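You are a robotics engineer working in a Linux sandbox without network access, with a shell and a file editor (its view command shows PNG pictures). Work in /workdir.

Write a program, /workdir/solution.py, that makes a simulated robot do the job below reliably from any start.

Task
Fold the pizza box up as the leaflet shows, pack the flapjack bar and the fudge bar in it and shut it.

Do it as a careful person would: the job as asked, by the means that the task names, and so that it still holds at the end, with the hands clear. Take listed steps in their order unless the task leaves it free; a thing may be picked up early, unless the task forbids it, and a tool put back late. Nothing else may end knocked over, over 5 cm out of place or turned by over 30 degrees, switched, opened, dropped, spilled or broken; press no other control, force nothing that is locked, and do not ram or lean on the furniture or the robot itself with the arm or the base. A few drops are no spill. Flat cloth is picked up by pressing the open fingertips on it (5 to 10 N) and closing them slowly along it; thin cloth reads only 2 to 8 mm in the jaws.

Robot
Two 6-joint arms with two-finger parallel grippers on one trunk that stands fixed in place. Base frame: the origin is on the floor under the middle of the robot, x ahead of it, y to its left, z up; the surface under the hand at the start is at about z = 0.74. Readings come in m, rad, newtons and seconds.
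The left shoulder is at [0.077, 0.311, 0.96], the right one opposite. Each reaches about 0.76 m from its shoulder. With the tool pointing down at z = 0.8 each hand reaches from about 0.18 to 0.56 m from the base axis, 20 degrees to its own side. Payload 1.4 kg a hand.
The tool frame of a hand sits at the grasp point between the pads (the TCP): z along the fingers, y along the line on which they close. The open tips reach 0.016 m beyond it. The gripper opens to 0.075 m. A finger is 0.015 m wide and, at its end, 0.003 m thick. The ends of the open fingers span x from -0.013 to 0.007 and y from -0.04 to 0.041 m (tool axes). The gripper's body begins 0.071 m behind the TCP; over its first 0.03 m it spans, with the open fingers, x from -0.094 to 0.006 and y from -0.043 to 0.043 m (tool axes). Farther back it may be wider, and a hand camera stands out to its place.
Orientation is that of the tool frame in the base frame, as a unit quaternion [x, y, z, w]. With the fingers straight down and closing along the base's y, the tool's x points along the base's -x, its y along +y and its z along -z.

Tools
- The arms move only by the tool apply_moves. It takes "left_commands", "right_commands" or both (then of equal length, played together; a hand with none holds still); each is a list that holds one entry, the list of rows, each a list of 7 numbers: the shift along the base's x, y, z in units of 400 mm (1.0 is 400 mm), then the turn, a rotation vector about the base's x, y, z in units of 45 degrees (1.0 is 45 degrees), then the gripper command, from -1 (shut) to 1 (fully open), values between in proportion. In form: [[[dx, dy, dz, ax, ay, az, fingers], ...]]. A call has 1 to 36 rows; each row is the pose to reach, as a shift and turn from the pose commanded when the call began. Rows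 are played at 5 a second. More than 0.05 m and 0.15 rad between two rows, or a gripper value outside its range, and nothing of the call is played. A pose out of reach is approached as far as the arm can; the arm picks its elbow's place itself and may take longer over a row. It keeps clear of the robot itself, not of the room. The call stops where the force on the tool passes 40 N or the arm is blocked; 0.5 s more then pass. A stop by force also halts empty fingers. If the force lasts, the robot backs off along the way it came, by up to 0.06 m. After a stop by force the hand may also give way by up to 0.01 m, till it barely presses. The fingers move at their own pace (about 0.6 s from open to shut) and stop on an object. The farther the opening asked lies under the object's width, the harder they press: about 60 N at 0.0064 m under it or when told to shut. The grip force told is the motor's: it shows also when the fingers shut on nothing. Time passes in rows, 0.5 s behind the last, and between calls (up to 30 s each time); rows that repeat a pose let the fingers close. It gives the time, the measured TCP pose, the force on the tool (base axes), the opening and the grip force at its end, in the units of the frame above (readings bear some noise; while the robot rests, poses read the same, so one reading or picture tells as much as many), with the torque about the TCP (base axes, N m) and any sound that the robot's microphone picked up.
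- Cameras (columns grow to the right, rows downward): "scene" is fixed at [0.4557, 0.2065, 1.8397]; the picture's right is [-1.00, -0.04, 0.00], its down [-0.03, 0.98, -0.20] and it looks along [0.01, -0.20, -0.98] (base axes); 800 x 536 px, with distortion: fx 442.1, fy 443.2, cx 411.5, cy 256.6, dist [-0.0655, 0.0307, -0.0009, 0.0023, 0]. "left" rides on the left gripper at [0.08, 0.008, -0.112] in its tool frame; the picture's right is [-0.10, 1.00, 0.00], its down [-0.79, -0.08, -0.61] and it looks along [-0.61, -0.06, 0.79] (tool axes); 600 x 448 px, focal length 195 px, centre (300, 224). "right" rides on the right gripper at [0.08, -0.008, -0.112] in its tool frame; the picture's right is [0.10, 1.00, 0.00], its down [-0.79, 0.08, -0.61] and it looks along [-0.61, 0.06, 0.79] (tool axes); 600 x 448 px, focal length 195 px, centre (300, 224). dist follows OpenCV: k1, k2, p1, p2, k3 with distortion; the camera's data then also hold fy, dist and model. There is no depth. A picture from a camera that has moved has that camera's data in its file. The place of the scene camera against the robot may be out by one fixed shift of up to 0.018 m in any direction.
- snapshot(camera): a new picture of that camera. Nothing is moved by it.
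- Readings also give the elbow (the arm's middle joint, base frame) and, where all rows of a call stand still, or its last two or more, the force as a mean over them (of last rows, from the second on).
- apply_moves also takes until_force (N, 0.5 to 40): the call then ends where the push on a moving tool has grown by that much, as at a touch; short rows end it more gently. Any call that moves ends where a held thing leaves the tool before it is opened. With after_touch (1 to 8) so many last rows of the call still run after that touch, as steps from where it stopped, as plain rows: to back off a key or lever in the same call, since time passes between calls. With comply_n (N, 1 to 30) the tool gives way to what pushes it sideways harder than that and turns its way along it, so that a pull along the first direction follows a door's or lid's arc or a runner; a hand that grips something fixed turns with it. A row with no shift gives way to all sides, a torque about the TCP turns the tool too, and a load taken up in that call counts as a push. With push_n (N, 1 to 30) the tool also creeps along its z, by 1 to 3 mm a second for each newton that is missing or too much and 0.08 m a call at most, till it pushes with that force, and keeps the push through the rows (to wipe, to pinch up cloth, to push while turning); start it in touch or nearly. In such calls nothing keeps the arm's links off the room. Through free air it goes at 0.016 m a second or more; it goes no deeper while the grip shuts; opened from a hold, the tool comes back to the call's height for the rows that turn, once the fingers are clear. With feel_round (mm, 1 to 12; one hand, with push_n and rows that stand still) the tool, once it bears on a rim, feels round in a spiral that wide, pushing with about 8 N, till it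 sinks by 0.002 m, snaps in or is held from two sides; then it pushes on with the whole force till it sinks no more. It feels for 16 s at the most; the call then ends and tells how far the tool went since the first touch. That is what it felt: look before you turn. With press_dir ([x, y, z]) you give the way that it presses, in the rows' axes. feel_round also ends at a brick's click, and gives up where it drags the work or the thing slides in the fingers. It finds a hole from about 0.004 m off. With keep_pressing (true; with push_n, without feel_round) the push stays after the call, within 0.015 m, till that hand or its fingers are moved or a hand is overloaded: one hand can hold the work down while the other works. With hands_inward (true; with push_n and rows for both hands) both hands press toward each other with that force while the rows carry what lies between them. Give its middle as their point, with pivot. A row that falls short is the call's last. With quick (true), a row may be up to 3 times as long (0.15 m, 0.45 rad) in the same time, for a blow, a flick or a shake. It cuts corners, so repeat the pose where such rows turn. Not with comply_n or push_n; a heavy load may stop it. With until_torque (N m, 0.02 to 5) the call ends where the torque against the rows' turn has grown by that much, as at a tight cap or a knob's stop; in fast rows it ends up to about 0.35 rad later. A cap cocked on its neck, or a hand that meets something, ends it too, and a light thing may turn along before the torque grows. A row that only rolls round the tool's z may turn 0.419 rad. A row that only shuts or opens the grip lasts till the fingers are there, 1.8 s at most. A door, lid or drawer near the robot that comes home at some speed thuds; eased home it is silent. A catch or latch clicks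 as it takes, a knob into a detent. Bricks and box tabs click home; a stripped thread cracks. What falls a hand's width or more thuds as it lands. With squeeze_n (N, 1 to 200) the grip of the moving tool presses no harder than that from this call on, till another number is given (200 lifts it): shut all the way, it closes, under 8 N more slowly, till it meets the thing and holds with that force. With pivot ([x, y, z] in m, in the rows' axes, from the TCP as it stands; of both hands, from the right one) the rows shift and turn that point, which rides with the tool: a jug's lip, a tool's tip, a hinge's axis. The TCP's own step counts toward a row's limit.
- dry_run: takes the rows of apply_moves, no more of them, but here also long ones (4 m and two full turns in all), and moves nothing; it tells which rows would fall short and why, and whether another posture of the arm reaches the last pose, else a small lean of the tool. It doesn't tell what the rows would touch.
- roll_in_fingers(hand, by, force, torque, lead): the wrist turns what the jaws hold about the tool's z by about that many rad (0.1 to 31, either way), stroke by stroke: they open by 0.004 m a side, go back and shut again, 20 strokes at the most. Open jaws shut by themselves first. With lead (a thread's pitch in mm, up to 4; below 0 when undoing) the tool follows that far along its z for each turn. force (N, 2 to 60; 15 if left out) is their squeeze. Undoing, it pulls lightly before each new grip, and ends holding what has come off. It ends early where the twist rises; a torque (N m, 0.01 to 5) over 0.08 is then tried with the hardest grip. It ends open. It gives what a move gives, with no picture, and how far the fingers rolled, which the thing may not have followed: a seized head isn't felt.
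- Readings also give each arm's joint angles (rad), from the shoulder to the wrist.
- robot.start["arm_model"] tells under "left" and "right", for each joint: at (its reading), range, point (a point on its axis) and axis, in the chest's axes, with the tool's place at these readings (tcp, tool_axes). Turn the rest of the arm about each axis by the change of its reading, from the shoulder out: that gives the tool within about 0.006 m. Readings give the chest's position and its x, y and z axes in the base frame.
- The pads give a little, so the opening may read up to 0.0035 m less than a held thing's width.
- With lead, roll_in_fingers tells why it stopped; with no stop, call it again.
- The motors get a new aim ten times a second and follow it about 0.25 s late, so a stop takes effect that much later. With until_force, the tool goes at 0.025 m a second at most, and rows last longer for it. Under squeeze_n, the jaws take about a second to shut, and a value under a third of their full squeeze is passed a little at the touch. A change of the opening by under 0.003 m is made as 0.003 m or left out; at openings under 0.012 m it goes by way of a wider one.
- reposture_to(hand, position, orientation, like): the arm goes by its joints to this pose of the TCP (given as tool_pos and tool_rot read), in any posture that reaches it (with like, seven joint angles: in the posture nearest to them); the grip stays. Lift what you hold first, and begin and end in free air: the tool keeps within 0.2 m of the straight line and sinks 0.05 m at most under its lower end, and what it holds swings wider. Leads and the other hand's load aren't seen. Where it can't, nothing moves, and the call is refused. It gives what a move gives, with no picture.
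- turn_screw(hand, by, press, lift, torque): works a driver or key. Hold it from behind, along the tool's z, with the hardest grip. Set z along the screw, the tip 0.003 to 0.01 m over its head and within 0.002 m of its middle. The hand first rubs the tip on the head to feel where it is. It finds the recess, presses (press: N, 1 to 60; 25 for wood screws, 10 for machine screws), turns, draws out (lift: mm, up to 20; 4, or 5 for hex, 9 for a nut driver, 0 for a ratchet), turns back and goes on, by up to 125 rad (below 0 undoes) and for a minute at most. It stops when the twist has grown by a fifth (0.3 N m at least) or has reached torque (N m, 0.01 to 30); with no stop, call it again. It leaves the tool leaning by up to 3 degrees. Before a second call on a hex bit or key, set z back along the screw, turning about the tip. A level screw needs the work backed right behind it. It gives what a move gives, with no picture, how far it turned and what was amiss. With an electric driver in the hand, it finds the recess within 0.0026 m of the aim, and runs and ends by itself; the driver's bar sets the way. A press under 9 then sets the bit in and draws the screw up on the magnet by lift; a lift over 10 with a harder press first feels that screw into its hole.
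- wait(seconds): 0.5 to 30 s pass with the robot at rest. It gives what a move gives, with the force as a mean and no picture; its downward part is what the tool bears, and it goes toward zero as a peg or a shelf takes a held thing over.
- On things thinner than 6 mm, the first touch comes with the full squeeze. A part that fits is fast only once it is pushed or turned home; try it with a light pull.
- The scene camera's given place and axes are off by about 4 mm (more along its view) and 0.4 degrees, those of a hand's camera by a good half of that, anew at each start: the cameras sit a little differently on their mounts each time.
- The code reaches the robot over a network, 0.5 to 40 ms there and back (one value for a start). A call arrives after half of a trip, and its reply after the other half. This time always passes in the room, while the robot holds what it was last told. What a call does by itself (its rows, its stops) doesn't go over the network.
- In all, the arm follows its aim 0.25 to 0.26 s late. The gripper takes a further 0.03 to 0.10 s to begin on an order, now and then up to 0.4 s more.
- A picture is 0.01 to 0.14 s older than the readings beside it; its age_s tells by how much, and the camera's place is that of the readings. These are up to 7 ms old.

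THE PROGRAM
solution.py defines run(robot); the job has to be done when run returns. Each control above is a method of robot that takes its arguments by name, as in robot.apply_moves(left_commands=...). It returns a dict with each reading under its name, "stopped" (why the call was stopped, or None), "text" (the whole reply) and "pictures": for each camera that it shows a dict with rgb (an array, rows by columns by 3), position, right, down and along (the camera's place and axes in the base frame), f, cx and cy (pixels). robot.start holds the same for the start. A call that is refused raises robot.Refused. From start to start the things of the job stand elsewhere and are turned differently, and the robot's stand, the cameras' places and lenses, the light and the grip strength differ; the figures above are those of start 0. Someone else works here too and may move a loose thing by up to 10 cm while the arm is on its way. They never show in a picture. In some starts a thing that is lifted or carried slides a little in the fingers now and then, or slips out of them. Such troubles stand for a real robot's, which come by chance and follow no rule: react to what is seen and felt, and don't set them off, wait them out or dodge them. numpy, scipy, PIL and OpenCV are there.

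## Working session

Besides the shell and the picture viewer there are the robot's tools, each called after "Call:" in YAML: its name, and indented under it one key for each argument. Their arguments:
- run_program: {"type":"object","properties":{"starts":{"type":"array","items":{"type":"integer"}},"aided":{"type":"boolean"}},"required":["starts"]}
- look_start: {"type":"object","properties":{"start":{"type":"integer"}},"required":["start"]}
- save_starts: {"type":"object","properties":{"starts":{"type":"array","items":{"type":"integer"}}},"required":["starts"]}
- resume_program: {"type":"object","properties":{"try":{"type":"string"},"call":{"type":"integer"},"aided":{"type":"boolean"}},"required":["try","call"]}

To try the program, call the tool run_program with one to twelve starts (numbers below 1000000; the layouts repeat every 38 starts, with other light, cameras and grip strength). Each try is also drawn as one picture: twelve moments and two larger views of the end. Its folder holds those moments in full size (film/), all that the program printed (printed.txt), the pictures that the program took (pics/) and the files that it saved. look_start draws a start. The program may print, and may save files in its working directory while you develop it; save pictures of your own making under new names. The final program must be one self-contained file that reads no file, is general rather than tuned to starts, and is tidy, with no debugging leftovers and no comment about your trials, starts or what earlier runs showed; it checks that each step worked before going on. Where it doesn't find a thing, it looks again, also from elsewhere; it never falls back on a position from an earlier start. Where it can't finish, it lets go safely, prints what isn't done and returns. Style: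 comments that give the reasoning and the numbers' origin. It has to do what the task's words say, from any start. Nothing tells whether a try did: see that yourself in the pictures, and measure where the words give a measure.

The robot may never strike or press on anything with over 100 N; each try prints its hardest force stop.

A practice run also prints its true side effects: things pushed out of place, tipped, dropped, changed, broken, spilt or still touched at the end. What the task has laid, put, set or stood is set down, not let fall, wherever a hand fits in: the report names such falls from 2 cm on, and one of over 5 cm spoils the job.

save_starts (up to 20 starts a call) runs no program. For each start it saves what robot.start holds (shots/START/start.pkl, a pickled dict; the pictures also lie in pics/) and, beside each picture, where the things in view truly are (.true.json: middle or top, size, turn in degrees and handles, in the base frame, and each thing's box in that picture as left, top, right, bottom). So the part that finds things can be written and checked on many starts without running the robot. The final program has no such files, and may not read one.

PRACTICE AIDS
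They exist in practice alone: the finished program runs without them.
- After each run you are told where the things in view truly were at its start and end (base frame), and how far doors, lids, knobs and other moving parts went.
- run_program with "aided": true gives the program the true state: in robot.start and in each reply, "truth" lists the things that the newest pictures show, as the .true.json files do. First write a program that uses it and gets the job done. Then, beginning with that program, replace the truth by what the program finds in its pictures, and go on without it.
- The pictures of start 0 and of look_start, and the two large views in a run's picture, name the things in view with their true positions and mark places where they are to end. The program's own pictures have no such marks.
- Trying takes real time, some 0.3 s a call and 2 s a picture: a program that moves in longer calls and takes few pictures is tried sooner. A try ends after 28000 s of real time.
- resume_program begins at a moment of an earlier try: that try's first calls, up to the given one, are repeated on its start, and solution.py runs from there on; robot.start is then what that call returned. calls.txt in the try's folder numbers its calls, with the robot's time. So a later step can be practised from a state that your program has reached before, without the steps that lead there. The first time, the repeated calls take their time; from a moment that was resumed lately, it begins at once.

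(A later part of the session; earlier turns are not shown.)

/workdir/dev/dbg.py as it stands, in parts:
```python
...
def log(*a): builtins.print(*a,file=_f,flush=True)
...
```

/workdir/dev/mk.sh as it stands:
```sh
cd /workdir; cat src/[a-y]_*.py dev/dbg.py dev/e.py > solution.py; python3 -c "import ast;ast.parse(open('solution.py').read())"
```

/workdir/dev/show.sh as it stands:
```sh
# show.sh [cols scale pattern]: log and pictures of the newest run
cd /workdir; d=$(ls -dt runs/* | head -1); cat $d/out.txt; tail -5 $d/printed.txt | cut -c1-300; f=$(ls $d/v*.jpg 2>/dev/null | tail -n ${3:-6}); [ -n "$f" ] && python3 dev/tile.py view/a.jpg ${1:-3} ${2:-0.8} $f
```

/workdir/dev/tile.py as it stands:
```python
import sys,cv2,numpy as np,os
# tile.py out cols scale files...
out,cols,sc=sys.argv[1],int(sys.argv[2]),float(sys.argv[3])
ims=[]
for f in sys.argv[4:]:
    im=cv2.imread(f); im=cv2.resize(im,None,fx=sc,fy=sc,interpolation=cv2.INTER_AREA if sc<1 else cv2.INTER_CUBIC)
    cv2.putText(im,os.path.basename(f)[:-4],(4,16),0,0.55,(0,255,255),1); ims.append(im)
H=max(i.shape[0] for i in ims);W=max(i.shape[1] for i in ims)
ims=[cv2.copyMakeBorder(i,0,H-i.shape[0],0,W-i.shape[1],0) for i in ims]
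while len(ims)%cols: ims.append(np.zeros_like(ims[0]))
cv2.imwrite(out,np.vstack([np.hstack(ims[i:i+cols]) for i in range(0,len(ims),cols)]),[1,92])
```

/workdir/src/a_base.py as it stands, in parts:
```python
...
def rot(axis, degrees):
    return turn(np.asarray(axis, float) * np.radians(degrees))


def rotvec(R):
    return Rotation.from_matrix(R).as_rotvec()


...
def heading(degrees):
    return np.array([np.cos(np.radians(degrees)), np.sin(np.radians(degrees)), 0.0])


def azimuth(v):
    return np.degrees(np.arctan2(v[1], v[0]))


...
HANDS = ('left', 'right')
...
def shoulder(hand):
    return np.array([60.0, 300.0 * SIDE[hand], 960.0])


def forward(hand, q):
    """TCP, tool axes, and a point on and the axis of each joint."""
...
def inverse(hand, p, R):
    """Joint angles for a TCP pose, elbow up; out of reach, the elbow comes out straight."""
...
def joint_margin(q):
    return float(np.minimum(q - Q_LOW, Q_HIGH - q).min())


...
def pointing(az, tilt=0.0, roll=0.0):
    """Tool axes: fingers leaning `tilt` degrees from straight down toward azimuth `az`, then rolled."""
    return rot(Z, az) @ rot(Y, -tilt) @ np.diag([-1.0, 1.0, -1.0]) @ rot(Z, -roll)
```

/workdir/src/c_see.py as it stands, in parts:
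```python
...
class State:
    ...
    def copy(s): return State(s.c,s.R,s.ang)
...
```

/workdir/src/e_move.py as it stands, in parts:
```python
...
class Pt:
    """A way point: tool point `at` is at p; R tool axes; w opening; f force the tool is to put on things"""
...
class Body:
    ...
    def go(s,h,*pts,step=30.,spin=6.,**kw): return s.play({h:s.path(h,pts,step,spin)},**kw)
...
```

Call:
resume_program:
  try: "019_start2"
  call: 28
  aided: true

```text
start 2: the program ran to its end; ended at 79 s after 28 calls; force stops 1, the hardest at 40 N; side effects: stall box is still touched; stall box right dust is still touched; stall box left side is still touched; picture: runs/021_start2/film.png
truly, at the start (base frame, m): pizza box middle [0.393, -0.017, 0.741], turned 131.0 degrees; flapjack bar middle [0.594, 0.215, 0.748], turned -124.0 degrees; pizza box inside top [0.392, -0.018, 0.743], turned 131.0 degrees; fudge bar middle [0.683, 0.07, 0.748], turned 73.0 degrees; pizza box back wall middle [0.304, -0.095, 0.741], turned to -0.0 degrees (shut 90.0, open 0.0); pizza box left back ear middle [0.379, -0.179, 0.741], turned to 0.0 degrees (shut 90.0, open 0.0); pizza box lid middle [0.219, -0.169, 0.741], turned to 0.0 degrees (shut 90.0, open 0.0); pizza box right back ear middle [0.23, -0.009, 0.741], turned to 0.0 degrees (shut 90.0, open 0.0); pizza box left lid wing middle [0.284, -0.249, 0.741], turned to 0.0 degrees (shut 90.0, open 0.0); pizza box right lid wing middle [0.149, -0.094, 0.741], turned to 0.0 degrees (shut 90.0, open 0.0); pizza box left side middle [0.467, -0.102, 0.741], turned to -0.0 degrees (shut 90.0, open 0.0); pizza box right side middle [0.318, 0.068, 0.741], turned to -0.0 degrees (shut 90.0, open 0.0);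 pizza box lid flap middle [0.138, -0.241, 0.741], turned to 0.0 degrees (shut 90.0, open 0.0); pizza box front wall middle [0.482, 0.061, 0.741], turned to -0.0 degrees (shut 90.0, open 0.0); pizza box left front ear middle [0.556, -0.024, 0.741], turned to -0.0 degrees (shut 90.0, open 0.0); pizza box right front ear middle [0.407, 0.146, 0.741], turned to -0.0 degrees (shut 90.0, open 0.0)
truly, at the end (base frame, m): pizza box middle [0.338, 0.034, 0.742], turned 134.0 degrees; flapjack bar middle [0.594, 0.215, 0.748], turned -124.0 degrees; pizza box inside top [0.336, 0.032, 0.744], turned 134.0 degrees; fudge bar middle [0.683, 0.07, 0.748], turned 73.0 degrees; pizza box left back ear middle [0.324, -0.121, 0.766], turned to -0.0 degrees (shut 90.0, open 0.0); pizza box left side middle [0.408, -0.039, 0.767], turned to 55.2 degrees (shut 90.0, open 0.0); pizza box front wall middle [0.422, 0.116, 0.742], turned to 0.0 degrees (shut 90.0, open 0.0); pizza box back wall middle [0.253, -0.049, 0.742], turned to 0.0 degrees (shut 90.0, open 0.0); pizza box right side middle [0.258, 0.115, 0.74], turned to 0.0 degrees (shut 90.0, open 0.0); pizza box left front ear middle [0.492, 0.043, 0.766], turned to -0.0 degrees (shut 90.0, open 0.0); pizza box wall top middle [0.444, 0.137, 0.742], turned to 0.0 degrees (shut 90.0, open 0.0); pizza box right front ear middle [0.343, 0.197, 0.74], turned to -0.0 degrees (shut 90.0, open 0.0); pizza box inner wall middle [0.465, 0.158, 0.742], turned to 0.0 degrees (shut 90.0, open 0.0); pizza box left lid wing middle [0.241, -0.204, 0.745], turned to 0.0 degrees (shut 90.0, open 0.0); pizza box right back ear middle [0.175, 0.032, 0.74], turned to 0.0 degrees (shut 90.0, open 0.0); pizza box lid middle [0.172, -0.128, 0.743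], turned to 0.2 degrees (shut 90.0, open 0.0)
truly, parts that move: pizza box back wall turns from 90 (shut) to 0 (open) degrees: -0 at the start, -0 to 0.7 on the way, 0 at the end; pizza box left back ear turns from 90 (shut) to 0 (open) degrees: 0 at the start, 0 to 0 on the way, -0 at the end; pizza box lid turns from 90 (shut) to 0 (open) degrees: 0 at the start, 0 to 0.2 on the way, 0.2 at the end; pizza box right back ear turns from 90 (shut) to 0 (open) degrees: 0 at the start, 0 to 0 on the way, 0 at the end; pizza box left lid wing turns from 90 (shut) to 0 (open) degrees: 0 at the start, 0 to 0 on the way, 0 at the end; pizza box right lid wing turns from 90 (shut) to 0 (open) degrees: 0 at the start, 0 to 0 on the way, 0 at the end; pizza box left side turns from 90 (shut) to 0 (open) degrees: -0 at the start, -0 to 55.2 on the way, 55.2 at the end; pizza box right side turns from 90 (shut) to 0 (open) degrees: -0 at the start, -0 to -0 on the way, 0 at the end
```

```bash
cd /workdir; sh dev/show.sh 2 0.9 4
```

```text
   !! stopped in row 4 (right hand): the force on the tool passed its limit at 40 N (the reading []
   !!  ['right hand out of reach, approached as far as the arm can: row 5 (row 5: the arm would meet the other arm; short by 0.006 m and 0.035 rad)']
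1:74.5/0=7.4 1:74.8/0=7.5 1:12.5/0=7.3 -30:9.3/0=5.8 -30:73.7/0=5.7 0:75.1/0=7.5
1:75.1/0=7.5 1:74.5/0=7.5 1:59.7/8=7.5 -30:33.9/0=7.5 -30:73.9/0=7.5 0:75.1/0=8.0
1:75.1/0=8.0 1:74.5/0=8.0 1:55.7/8=8.0 -30:27.0/0=8.0 -30:73.4/0=8.0 0:74.5/0=9.6
-67,-80,3=9.6 -68,-53,-1=9.4 -68,-53,2=12.3 -69,-51,8=18.7 -69,-46,23=30.9 -70,-40,32=42.5 -68,-28,39=55.2
CHECKPOINT a t 78.8
56
```

```bash
cd /workdir; cat > src/d_room.py <<'E'
def _hand_balls():
    balls=[]
    for z,x0,x1,r in((14,-4,3,2),(7,-7,2,2.7),(-1,-11,1,3.7),(-10,-18,0,5),(-20,-27,-1,6),(-31,-44,-2,7.5),(-43,-72,-4,9),(-57,-84,-6,12)):
        for x in np.linspace(x0,x1,int((x1-x0)/(1.5*r+3))+2): balls+=[(x,s*r,z,r,s) for s in(1,-1)]
    balls+=[(x,y,-74,15,0) for x in(-80,-57,-33,-10) for y in(-28,0,28)]
    balls+=[(-44,0,z,31,0) for z in(-100,-130)]+[(x,0,-124,8,0) for x in(0,18,36,54)]+[(80,0,-118,27,0)]
    return np.array(balls,float)
BALLS=_hand_balls()
LINK_R=np.r_[[45]*4,[42]*5,[42,40,40]]
RADII=np.r_[BALLS[:,3],LINK_R]
BIG=RADII>=8
FINGER=np.r_[BALLS[:,4],LINK_R*0]
DEPTH=np.r_[16-BALLS[:,2],LINK_R*0+300]
def arm_balls(h,q,w):
    p,R,pts,_=forward(h,q); c=BALLS[:,:3].copy(); c[:,1]+=BALLS[:,4]*w/2
    t=np.array([0.25,0.5,0.75,1])[:,None]; s=np.array([0.2,0.4,0.6,0.8,0.9])[:,None]; e=np.array([0,0.5,1])[:,None]
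    return np.vstack([p+c@R.T,pts[1]+(pts[2]-pts[1])*t,pts[2]+(pts[3]-pts[2])*s,pts[3]+(pts[4]-pts[3])*e])
def apart(a,b):
    return float((np.linalg.norm(a[BIG][:,None]-b[BIG][None],axis=2)-RADII[BIG][:,None]-RADII[BIG]).min())
E
cat > dev/e.py <<'E'
def run(robot):
    b=Body(robot); rng=np.random.default_rng(0); data=[]
    for h in HANDS: b.go(h,Pt(shoulder(h)+[260,0,-30],pointing(0),75),free=True)
    def cmd(h,poses): return [[[*((p-b.cmd[h][0])/400).tolist(),*(rotvec(R@b.cmd[h][1].T)/(np.pi/4)).tolist(),1] for p,R in poses]]
    def sample(h,lo,hi,tilt):
        while 1:
            p=rng.uniform(lo,hi); az=azimuth(p-shoulder(h)); R=rot(heading(az),rng.normal()*15)@pointing(az,rng.uniform(*tilt),rng.uniform(-100,100)); q=inverse(h,p,R)
            if joint_margin(q)>0.1 and q[2]>0.7: return q
    q0={h:inverse(h,*b.cmd[h]) for h in HANDS}
    for k in range(330):
        if k<170:
            while 1:
                q={h:sample(h,(280,-150,760),(460,80,860),(-15,55)) for h in HANDS}
                if -50<apart(*[arm_balls(h,q[h],75) for h in HANDS])<-10: break
        else:
            h=HANDS[k%2]; q={h:sample(h,(60,-420,750),(330,420,900),(-20,80))}
        T=np.r_[np.linspace(0.1,0.6,6),np.linspace(0.62,1,30)]
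        Q={h:[q0[h]+(q[h]-q0[h])*t for t in T] for h in q}
        try: r=robot.dry_run(**{h+'_commands':cmd(h,[forward(h,x)[:2] for x in Q[h]]) for h in q})['text']
        except robot.Refused as e: r='REF '+str(e)
        data.append((Q,r))
    pickle.dump(data,open('dry.pkl','wb')); log(*[d[1][-330:] for d in data[:2]+data[200:204]],sep='\n')
E
sh dev/mk.sh
```

```text
(no output)
```

Call:
run_program:
  starts: [2]

```text
start 2: the program crashed; ended at 10 s after 332 calls; force stops 0; side effects: none; picture: runs/022_start2/film.png
truly, at the start (base frame, m): pizza box middle [0.393, -0.017, 0.741], turned 131.0 degrees; flapjack bar middle [0.594, 0.215, 0.748], turned -124.0 degrees; pizza box inside top [0.392, -0.018, 0.743], turned 131.0 degrees; fudge bar middle [0.683, 0.07, 0.748], turned 73.0 degrees; pizza box back wall middle [0.304, -0.095, 0.741], turned to -0.0 degrees (shut 90.0, open 0.0); pizza box left back ear middle [0.379, -0.179, 0.741], turned to 0.0 degrees (shut 90.0, open 0.0); pizza box lid middle [0.219, -0.169, 0.741], turned to 0.0 degrees (shut 90.0, open 0.0); pizza box right back ear middle [0.23, -0.009, 0.741], turned to 0.0 degrees (shut 90.0, open 0.0); pizza box left lid wing middle [0.284, -0.249, 0.741], turned to 0.0 degrees (shut 90.0, open 0.0); pizza box right lid wing middle [0.149, -0.094, 0.741], turned to 0.0 degrees (shut 90.0, open 0.0); pizza box left side middle [0.467, -0.102, 0.741], turned to -0.0 degrees (shut 90.0, open 0.0); pizza box right side middle [0.318, 0.068, 0.741], turned to -0.0 degrees (shut 90.0, open 0.0); pizza box lid flap middle [0.138, -0.241, 0.741], turned to 0.0 degrees (shut 90.0, open 0.0); pizza box front wall middle [0.482, 0.061, 0.741], turned to -0.0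 degrees (shut 90.0, open 0.0); pizza box left front ear middle [0.556, -0.024, 0.741], turned to -0.0 degrees (shut 90.0, open 0.0); pizza box right front ear middle [0.407, 0.146, 0.741], turned to -0.0 degrees (shut 90.0, open 0.0)
truly, at the end (base frame, m): pizza box middle [0.393, -0.017, 0.741], turned 131.0 degrees; flapjack bar middle [0.594, 0.215, 0.748], turned -124.0 degrees; pizza box inside top [0.392, -0.018, 0.743], turned 131.0 degrees; fudge bar middle [0.683, 0.07, 0.748], turned 73.0 degrees; pizza box left lid wing middle [0.284, -0.249, 0.741], turned to 0.0 degrees (shut 90.0, open 0.0); pizza box left back ear middle [0.379, -0.179, 0.741], turned to 0.0 degrees (shut 90.0, open 0.0); pizza box lid middle [0.219, -0.169, 0.741], turned to 0.0 degrees (shut 90.0, open 0.0); pizza box right front ear middle [0.407, 0.146, 0.741], turned to -0.0 degrees (shut 90.0, open 0.0); pizza box lid flap middle [0.138, -0.241, 0.741], turned to 0.0 degrees (shut 90.0, open 0.0); pizza box back wall middle [0.304, -0.095, 0.741], turned to -0.0 degrees (shut 90.0, open 0.0); pizza box right side middle [0.318, 0.068, 0.741], turned to -0.0 degrees (shut 90.0, open 0.0); pizza box left side middle [0.467, -0.102, 0.741], turned to -0.0 degrees (shut 90.0, open 0.0); pizza box right lid wing middle [0.149, -0.094, 0.741], turned to 0.0 degrees (shut 90.0, open 0.0); leaflet middle [0.644, -0.385, 0.873], turned -147.0 degrees; pizza box wall top middle [0.504, 0.081, 0.741], turned to -0.0 degrees (shut 90.0, open 0.0); pizza box inner wall middle [0.526, 0.1, 0.741], turned to -0.0 degrees (shut 90.0, open 0.0)
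truly, parts that move: pizza box back wall turns from 90 (shut) to 0 (open) degrees: -0 at the start, -0 to -0 on the way, -0 at the end; pizza box left back ear turns from 90 (shut) to 0 (open) degrees: 0 at the start, 0 to 0 on the way, 0 at the end; pizza box lid turns from 90 (shut) to 0 (open) degrees: 0 at the start, 0 to 0 on the way, 0 at the end; pizza box right back ear turns from 90 (shut) to 0 (open) degrees: 0 at the start, 0 to 0 on the way, 0 at the end; pizza box left lid wing turns from 90 (shut) to 0 (open) degrees: 0 at the start, 0 to 0 on the way, 0 at the end; pizza box right lid wing turns from 90 (shut) to 0 (open) degrees: 0 at the start, 0 to 0 on the way, 0 at the end; pizza box left side turns from 90 (shut) to 0 (open) degrees: -0 at the start, -0 to -0 on the way, -0 at the end; pizza box right side turns from 90 (shut) to 0 (open) degrees: -0 at the start, -0 to -0 on the way, -0 at the end
Traceback (most recent call last):
  File "solution.py", line 566, in run
    pickle.dump(data,open('dry.pkl','wb')); log(*[d[1][-330:] for d in data[:2]+data[200:204]],sep='\n')
                                            ~~~^^^^^^^^^^^^^^^^^^^^^^^^^^^^^^^^^^^^^^^^^^^^^^^^^^^^^^^^^
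TypeError: log() got an unexpected keyword argument 'sep'
```

```bash
cd /workdir; sh dev/show.sh
```

```text
  File "solution.py", line 566, in run
    pickle.dump(data,open('dry.pkl','wb')); log(*[d[1][-330:] for d in data[:2]+data[200:204]],sep='\n')
                                            ~~~^^^^^^^^^^^^^^^^^^^^^^^^^^^^^^^^^^^^^^^^^^^^^^^^^^^^^^^^^
TypeError: log() got an unexpected keyword argument 'sep'
```

```bash
cd /workdir; ls; ls src dev runs; wc -l src/* dev/*.py; cat dev/mk.sh dev/show.sh
```

```text
dev
pics
runs
shots
solution.py
src
start0
view
dev:
dbg.py
e.py
fit.py
geo.py
leaf.py
lib.py
mk.sh
model.py
mont.py
show.sh
t1.py
t2.py
t3.py
t4.py
t5.py
t6.py
t7.py
tile.py
tmpl.py
top.py

runs:
003_start4
004_start4
005_start2
006_start2
007_start2
008_start10
008_start2
009_start2
010_start2
011_start2
012_start2
013_start2
014_start2
015_start2
016_start2
017_start2
018_start2
019_start2
020_start2
021_start2
022_start2

src:
a_base.py
b_box.py
c_see.py
d_est.py
d_room.py
e_move.py
  124 src/a_base.py
   62 src/b_box.py
  127 src/c_see.py
   70 src/d_est.py
   19 src/d_room.py
   65 src/e_move.py
   77 dev/dbg.py
   22 dev/e.py
  153 dev/fit.py
   20 dev/geo.py
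    6 dev/leaf.py
   96 dev/lib.py
   69 dev/model.py
   19 dev/mont.py
   15 dev/t1.py
   44 dev/t2.py
   22 dev/t3.py
   15 dev/t4.py
   16 dev/t5.py
   13 dev/t6.py
   13 dev/t7.py
   11 dev/tile.py
   48 dev/tmpl.py
   15 dev/top.py
 1141 total
cd /workdir; cat src/[a-y]_*.py dev/dbg.py dev/e.py > solution.py; python3 -c "import ast;ast.parse(open('solution.py').read())"
# show.sh [cols scale pattern]: log and pictures of the newest run
cd /workdir; d=$(ls -dt runs/* | head -1); cat $d/out.txt; tail -5 $d/printed.txt | cut -c1-300; f=$(ls $d/v*.jpg 2>/dev/null | tail -n ${3:-6}); [ -n "$f" ] && python3 dev/tile.py view/a.jpg ${1:-3} ${2:-0.8} $f
```

```bash
cd /workdir; cat src/a_base.py src/b_box.py src/d_room.py src/e_move.py
```

```text
import numpy as np
import cv2
from scipy.spatial.transform import Rotation

X, Y, Z = np.eye(3)
TABLE = 740.0


def turn(vec):
    """Rotation matrix of a rotation vector in radians."""
    a = np.linalg.norm(vec)
    if a < 1e-12:
        return np.eye(3)
    x, y, z = np.asarray(vec) / a
    K = np.array([[0, -z, y], [z, 0, -x], [-y, x, 0]])
    return np.eye(3) + np.sin(a) * K + (1 - np.cos(a)) * K @ K


def rot(axis, degrees):
    return turn(np.asarray(axis, float) * np.radians(degrees))


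def rotvec(R):
    return Rotation.from_matrix(R).as_rotvec()


def unit(v):
    return np.asarray(v, float) / (np.linalg.norm(v) + 1e-12)


def cross(a, b):
    return np.array([a[1] * b[2] - a[2] * b[1], a[2] * b[0] - a[0] * b[2], a[0] * b[1] - a[1] * b[0]])


def heading(degrees):
    return np.array([np.cos(np.radians(degrees)), np.sin(np.radians(degrees)), 0.0])


def azimuth(v):
    return np.degrees(np.arctan2(v[1], v[0]))


def wrap(degrees):
    return (degrees + 180) % 360 - 180


def ramp(x, a, b):
    t = np.clip((x - a) / (b - a), 0, 1)
    return t * t * (3 - 2 * t)


# ---------------------------------------------------------------- the arms
# Link lengths and joint ranges are those of robot.start["arm_model"].
HANDS = ('left', 'right')
SIDE = {'left': 1, 'right': -1}
UPPER, FORE, FORE_BEND, WRIST = 264.0, 252.3, 0.2401, 73.7
TOOL = np.array([44.0, 0.0, 166.6])
Q_LOW = np.array([-2.58, -1.536, 0.40, -1.536, 0.035, -2.059])
Q_HIGH = np.array([2.58, 2.059, 3.054, 1.536, 3.107, 2.059])
TIP = np.array([4.0, 0.0, 16.0])
OPEN = 75.0


def shoulder(hand):
    return np.array([60.0, 300.0 * SIDE[hand], 960.0])


def forward(hand, q):
    """TCP, tool axes, and a point on and the axis of each joint."""
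    s = -SIDE[hand]
    out = np.array([np.cos(s * q[0]), np.sin(s * q[0]), 0.0])
    side = np.array([-out[1], out[0], 0.0])

    def link(a):
        return np.sin(a) * out + np.cos(a) * Z

    p0 = shoulder(hand)
    p1 = p0 + 20 * out
    p2 = p1 + UPPER * link(q[1])
    p3 = p2 + FORE * link(q[1] + q[2] - FORE_BEND)
    a = q[1] + q[2] + q[3]
    p4 = p3 + WRIST * link(a)
    x0 = link(a + np.pi / 2)
    b, c = s * (q[4] - np.pi / 2), s * q[5]
    z = np.cos(b) * link(a) - np.sin(b) * side
    y0 = np.cos(b) * side + np.sin(b) * link(a)
    R = np.array([np.cos(c) * x0 + np.sin(c) * y0, np.cos(c) * y0 - np.sin(c) * x0, z]).T
    return p4 + R @ TOOL, R, np.array([p0, p1, p2, p3, p4, p4]), np.array([s * Z, side, side, side, s * x0, s * z])


def inverse(hand, p, R):
    """Joint angles for a TCP pose, elbow up; out of reach, the elbow comes out straight."""
    s = -SIDE[hand]
    w = p - R @ TOOL - shoulder(hand)
    az = np.arctan2(w[1], w[0])
    out = np.array([np.cos(az), np.sin(az), 0.0])
    z = R[:, 2]
    b = np.arcsin(np.clip(z[1] * out[0] - z[0] * out[1], -1, 1))
    a = np.arctan2(z @ out, z[2]) % (2 * np.pi)
    r, h = np.hypot(w[0], w[1]) - 20 - WRIST * np.sin(a), w[2] - WRIST * np.cos(a)
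    e = np.arccos(np.clip((r * r + h * h - UPPER ** 2 - FORE ** 2) / (2 * UPPER * FORE), -1, 1))
    q1 = np.arctan2(r, h) - np.arctan2(FORE * np.sin(e), UPPER + FORE * np.cos(e))
    x0 = np.cos(a) * out - np.sin(a) * Z
    c = np.arctan2(R[:, 0] @ cross(z, x0), R[:, 0] @ x0)
    return np.array([s * az, q1, e + FORE_BEND, a - q1 - e - FORE_BEND, np.pi / 2 - s * b, s * c])


def joint_margin(q):
    return float(np.minimum(q - Q_LOW, Q_HIGH - q).min())


def weight_torque(points, axes, R):
    """Torque (N m) of the links' weight on joints 2 to 5, from rough link masses."""
    torque = np.zeros(6)
    for kg, at, n in ((1.3, (points[1] + points[2]) / 2, 2), (1.0, (points[2] + points[3]) / 2, 3),
                      (0.45, points[4], 4), (0.9, points[4] + 70 * R[:, 2], 5)):
        d = at - points[:n]
        torque[:n] -= 9.81e-3 * kg * (axes[:n, 0] * d[:, 1] - axes[:n, 1] * d[:, 0])
    return torque[1:5]


def pointing(az, tilt=0.0, roll=0.0):
    """Tool axes: fingers leaning `tilt` degrees from straight down toward azimuth `az`, then rolled."""
    return rot(Z, az) @ rot(Y, -tilt) @ np.diag([-1.0, 1.0, -1.0]) @ rot(Z, -roll)
THICK=2.6
def mirror(poly): return [(u,-v) for u,v in poly][::-1]
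def sym(half): return half+mirror(half)
_side=[(88.2,86.6),(88.2,139.6),(-88.2,139.6),(-88.2,86.6)]
_ear=[(88.2,89.5),(148.2,89.5),(148.2,127),(129.5,137),(88.2,137)]
_bear=[(-u,v) for u,v in _ear][::-1]
_wing=[(-150,82),(-153,93),(-163,105),(-180,119),(-199,127.3),(-294,127.3),(-309,82)]
# name: parent, point on hinge, direction away from parent, outline
PANELS={
 'base':(None,(0,0),(1,0),sym([(91.6,86.6),(-91.6,86.6)])),
 'front':('base',(91.6,0),(1,0),sym([(144.6,87),(91.6,87)])),
 'top':('front',(144.6,0),(1,0),sym([(151.5,83.5),(144.6,83.5)])),
 'inner':('top',(151.5,0),(1,0),sym([(203.8,81),(151.5,83.5)])),
 'back':('base',(-91.6,0),(-1,0),sym([(-91.6,87),(-144.6,87)])),
 'lid':('back',(-144.6,0),(-1,0),sym([(-144.6,82),(-317.6,82)])),
 'flap':('lid',(-317.6,0),(-1,0),sym([(-317.6,77),(-362.5,64.5)])),
}
for _n,_f,_s in(('+',list,1),('-',mirror,-1)):
    PANELS['side'+_n]=('base',(0,86.6*_s),(0,_s),_f(_side))
    PANELS['fear'+_n]=('side'+_n,(88.2,0),(1,0),_f(_ear))
    PANELS['bear'+_n]=('side'+_n,(-88.2,0),(-1,0),_f(_bear))
    PANELS['wing'+_n]=('lid',(0,82*_s),(0,_s),_f(_wing))
NAMES=list(PANELS); HINGES=NAMES[1:]
TRUE={'front':'front wall','top':'wall top','inner':'inner wall','back':'back wall','lid':'lid','flap':'lid flap','side+':'right side','side-':'left side','fear+':'right front ear','fear-':'left front ear','bear+':'right back ear','bear-':'left back ear','wing+':'right lid wing','wing-':'left lid wing'}
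def frames(ang):
    "pose of each panel in box frame (mm); flat coordinates have z=0 in the card's middle"
    F={'base':(np.eye(3),np.array([0,0,THICK/2]))}
    for n in HINGES:
        par,p,d,_=PANELS[n]; a=np.radians(ang.get(n,0)); c,s=np.cos(a),np.sin(a)
        d=np.array([*d,0.]); z=np.array([0,0,1.]); p=np.array([*p,0.])
        R=np.eye(3)+(c-1)*(np.outer(d,d)+np.outer(z,z))+s*(np.outer(z,d)-np.outer(d,z))
        Rp,tp=F[par]; F[n]=(Rp@R,tp+Rp@(p-R@p))
    return F
def _samples(step=5.):
    out=[]
    for i,n in enumerate(NAMES):
        P=np.array(PANELS[n][3],float)
        for a,b in zip(P,np.roll(P,-1,0)):
            L=np.linalg.norm(b-a); t=(b-a)/L; k=max(1,int(L/step))
            for s in (np.arange(k)+0.5)/k: out.append([i,*(a+(b-a)*s),t[0],t[1]])
    return np.array(out)
SAMP=_samples()
POLY=[np.array(PANELS[n][3],float) for n in NAMES]
def cam_of(pic):
    return np.array(pic['position'],float),_ortho(np.c_[pic['right'],pic['down'],pic['along']])
def _ortho(R):
    U,_,V=np.linalg.svd(R); return U@V
def pix(pic,d):
    z=np.maximum(d[...,2],1e-6); x=d[...,0]/z; y=d[...,1]/z
    if 'dist' in pic:
        k1,k2,p1,p2,k3=pic['dist']; r2=np.minimum(x*x+y*y,2); k=1+k1*r2+k2*r2*r2+k3*r2**3
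        x,y=x*k+2*p1*x*y+p2*(r2+2*x*x),y*k+p1*(r2+2*y*y)+2*p2*x*y
    return np.stack([pic['f']*x+pic['cx']-0.5,pic.get('fy',pic['f'])*y+pic['cy']-0.5],-1)
def hits(F,o,D):
    "ray parameter at which rays o+t*D meet each panel (inf: miss)"
    out=np.full((len(NAMES),len(D)),np.inf)
    for i,n in enumerate(NAMES):
        R,t=F[n]; ol=(o-t)@R; Dl=D@R; s=-ol[2]/np.where(abs(Dl[:,2])<1e-9,1e-9,Dl[:,2])
        q=ol[:2]+s[:,None]*Dl[:,:2]; P=POLY[i]; E=np.roll(P,-1,0)-P
        ins=((q[:,None,1]-P[:,1])*E[:,0]-(q[:,None,0]-P[:,0])*E[:,1]>=0).all(1)&(s>0)
        out[i,ins]=s[ins]
    return out
def _hand_balls():
    balls=[]
    for z,x0,x1,r in((14,-4,3,2),(7,-7,2,2.7),(-1,-11,1,3.7),(-10,-18,0,5),(-20,-27,-1,6),(-31,-44,-2,7.5),(-43,-72,-4,9),(-57,-84,-6,12)):
        for x in np.linspace(x0,x1,int((x1-x0)/(1.5*r+3))+2): balls+=[(x,s*r,z,r,s) for s in(1,-1)]
    balls+=[(x,y,-74,15,0) for x in(-80,-57,-33,-10) for y in(-28,0,28)]
    balls+=[(-44,0,z,31,0) for z in(-100,-130)]+[(x,0,-124,8,0) for x in(0,18,36,54)]+[(80,0,-118,27,0)]
    return np.array(balls,float)
BALLS=_hand_balls()
LINK_R=np.r_[[45]*4,[42]*5,[42,40,40]]
RADII=np.r_[BALLS[:,3],LINK_R]
BIG=RADII>=8
FINGER=np.r_[BALLS[:,4],LINK_R*0]
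DEPTH=np.r_[16-BALLS[:,2],LINK_R*0+300]
def arm_balls(h,q,w):
    p,R,pts,_=forward(h,q); c=BALLS[:,:3].copy(); c[:,1]+=BALLS[:,4]*w/2
    t=np.array([0.25,0.5,0.75,1])[:,None]; s=np.array([0.2,0.4,0.6,0.8,0.9])[:,None]; e=np.array([0,0.5,1])[:,None]
    return np.vstack([p+c@R.T,pts[1]+(pts[2]-pts[1])*t,pts[2]+(pts[3]-pts[2])*s,pts[3]+(pts[4]-pts[3])*e])
def apart(a,b):
    return float((np.linalg.norm(a[BIG][:,None]-b[BIG][None],axis=2)-RADII[BIG][:,None]-RADII[BIG]).min())
FRICTION=np.radians([0.27,0.8,0.5,0.4,0.47,0.45])
STIFF=np.array([80,80,80,40,10,10.])
class Pt:
    """A way point: tool point `at` is at p; R tool axes; w opening; f force the tool is to put on things"""
    def __init__(s,p,R,w,at=TIP,f=(0,0,0)):
        s.R=R; s.w=w; s.at=np.array(at,float); s.f=np.array(f,float); s.tcp=np.array(p,float)-R@s.at
    def point(s,at=TIP): return s.tcp+s.R@at
    def but(s,shift=(0,0,0),w=None,f=None):
        return Pt(s.point(s.at)+shift,s.R,s.w if w is None else w,s.at,s.f if f is None else f)
def finger(sign,w): return TIP+[0,sign*w/2,0]
def between(a,b,step,spin=6.):
    pa,pb=a.point(b.at),b.point(b.at); d=rotvec(b.R@a.R.T)
    n=max(1,int(np.ceil(max(np.linalg.norm(pb-pa)/step,np.linalg.norm(b.tcp-a.tcp)/36,np.degrees(np.linalg.norm(d))/spin,np.linalg.norm(b.f-a.f)/6,abs(b.w-a.w)/max(step*1.5,6)))))
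    return [Pt(pa+(pb-pa)*t,turn(d*t)@a.R,a.w+(b.w-a.w)*t,b.at,a.f+(b.f-a.f)*t) for t in np.arange(1,n+1)/n]
class Body:
    def __init__(s,robot):
        s.robot=robot; s.last=robot.start; s.est=Belief(robot.start)
        s.cmd={h:s.read(h) for h in HANDS}; s.aim={h:s.here(h) for h in HANDS}
        s.lead={h:np.zeros(6) for h in HANDS}; s.bias={h:np.zeros(6) for h in HANDS}; s.fric={h:FRICTION.copy() for h in HANDS}
        s.q={h:inverse(h,*s.read(h)) for h in HANDS}; s.heard=[]
    def read(s,h): return np.array(s.last[h+'_tool_pos'])*1000,Rotation.from_quat(s.last[h+'_tool_rot']).as_matrix()
    def width(s,h): return s.last[h+'_width']*1000
    def here(s,h):
        p,R=s.est.true(h,*s.read(h)); return Pt(p,R,min(s.width(h),OPEN),np.zeros(3))
    def path(s,h,pts,step=30.,spin=6.):
        out=[s.aim[h]]
        for p in pts: out+=between(out[-1],p,step,spin)
        return out[1:]
    def row(s,h,pt):
        q=s.est.joints(h,pt.tcp,pt.R); s.lead[h]=np.clip(s.lead[h]+(q-s.q[h])/0.003,-1,1); s.q[h]=q
        assert joint_margin(q)>0.02 and q[2]>0.5,(h,q)
        p,R,pts,ax=forward(h,q); tau=np.cross(ax,p+R@pt.at-pts)@pt.f/1000
        p,R,_,_=forward(h,np.clip(q+s.fric[h]*s.lead[h]+s.bias[h]+tau/STIFF,Q_LOW+[0,0,-0.08,0,0,0]+0.01,Q_HIGH-0.01))
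        return p,R,pt
    def play(s,paths,free=False,**kw):
        rows={h:[s.row(h,p) for p in v] for h,v in paths.items()}; n=max(len(v) for v in rows.values())
        rows={h:v+v[-1:]*(n-len(v)) for h,v in rows.items()}
        i=0
        while i<n:
            out=[]; prev={h:s.cmd[h] for h in rows}
            while i<n:
                d={h:(rows[h][i][0]-prev[h][0],rotvec(rows[h][i][1]@prev[h][1].T)) for h in rows}
                k=int(max(max(np.linalg.norm(a)/48,np.linalg.norm(b)/0.144) for a,b in d.values()))+1
                if len(out)+k>36 and out: break
                for t in np.arange(1,k+1)/k: out.append({h:(prev[h][0]+d[h][0]*t,turn(d[h][1]*t)@prev[h][1],rows[h][i][2]) for h in rows})
                prev={h:rows[h][i][:2] for h in rows}; i+=1
            args={h+'_commands':[[[*((r[h][0]-s.cmd[h][0])/400).tolist(),*(rotvec(r[h][1]@s.cmd[h][1].T)/(np.pi/4)).tolist(),float(np.clip(2*r[h][2].w/OPEN-1,-1,1))] for r in out]] for h in rows}
            was={h:s.read(h) for h in rows}
            s.last=s.robot.apply_moves(**args,**kw); s.note()
            for h in rows:
                s.cmd[h]=out[-1][h][:2]; s.aim[h]=out[-1][h][2]; p,R=s.read(h)
                s.est.moved(h,np.linalg.norm(p-was[h][0])/120+np.linalg.norm(rotvec(R@was[h][1].T))/0.7+0.03)
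            if s.last['stopped']:
                for h in rows: s.cmd[h]=s.read(h); w=s.aim[h].w; s.aim[h]=s.here(h); s.aim[h].w=w; s.q[h]=inverse(h,*s.read(h)); s.lead[h]*=0
                return False
        if free:
            for h in rows:
                e=np.clip(s.q[h]-inverse(h,*s.read(h)),-0.02,0.02); e[1:4]*=ramp(s.q[h][2],0.6,1.0)
                s.bias[h]+=0.25*e; s.fric[h]=np.clip(s.fric[h]+0.2*e*s.lead[h],0.4*FRICTION,2*FRICTION)
        return True
    def note(s): pass
    def go(s,h,*pts,step=30.,spin=6.,**kw): return s.play({h:s.path(h,pts,step,spin)},**kw)
    def look(s,name):
        r=s.robot.snapshot(camera=name); s.shot=r
        return s.est.view(name,r['pictures'][name],None if name=='scene' else s.read(name))
```

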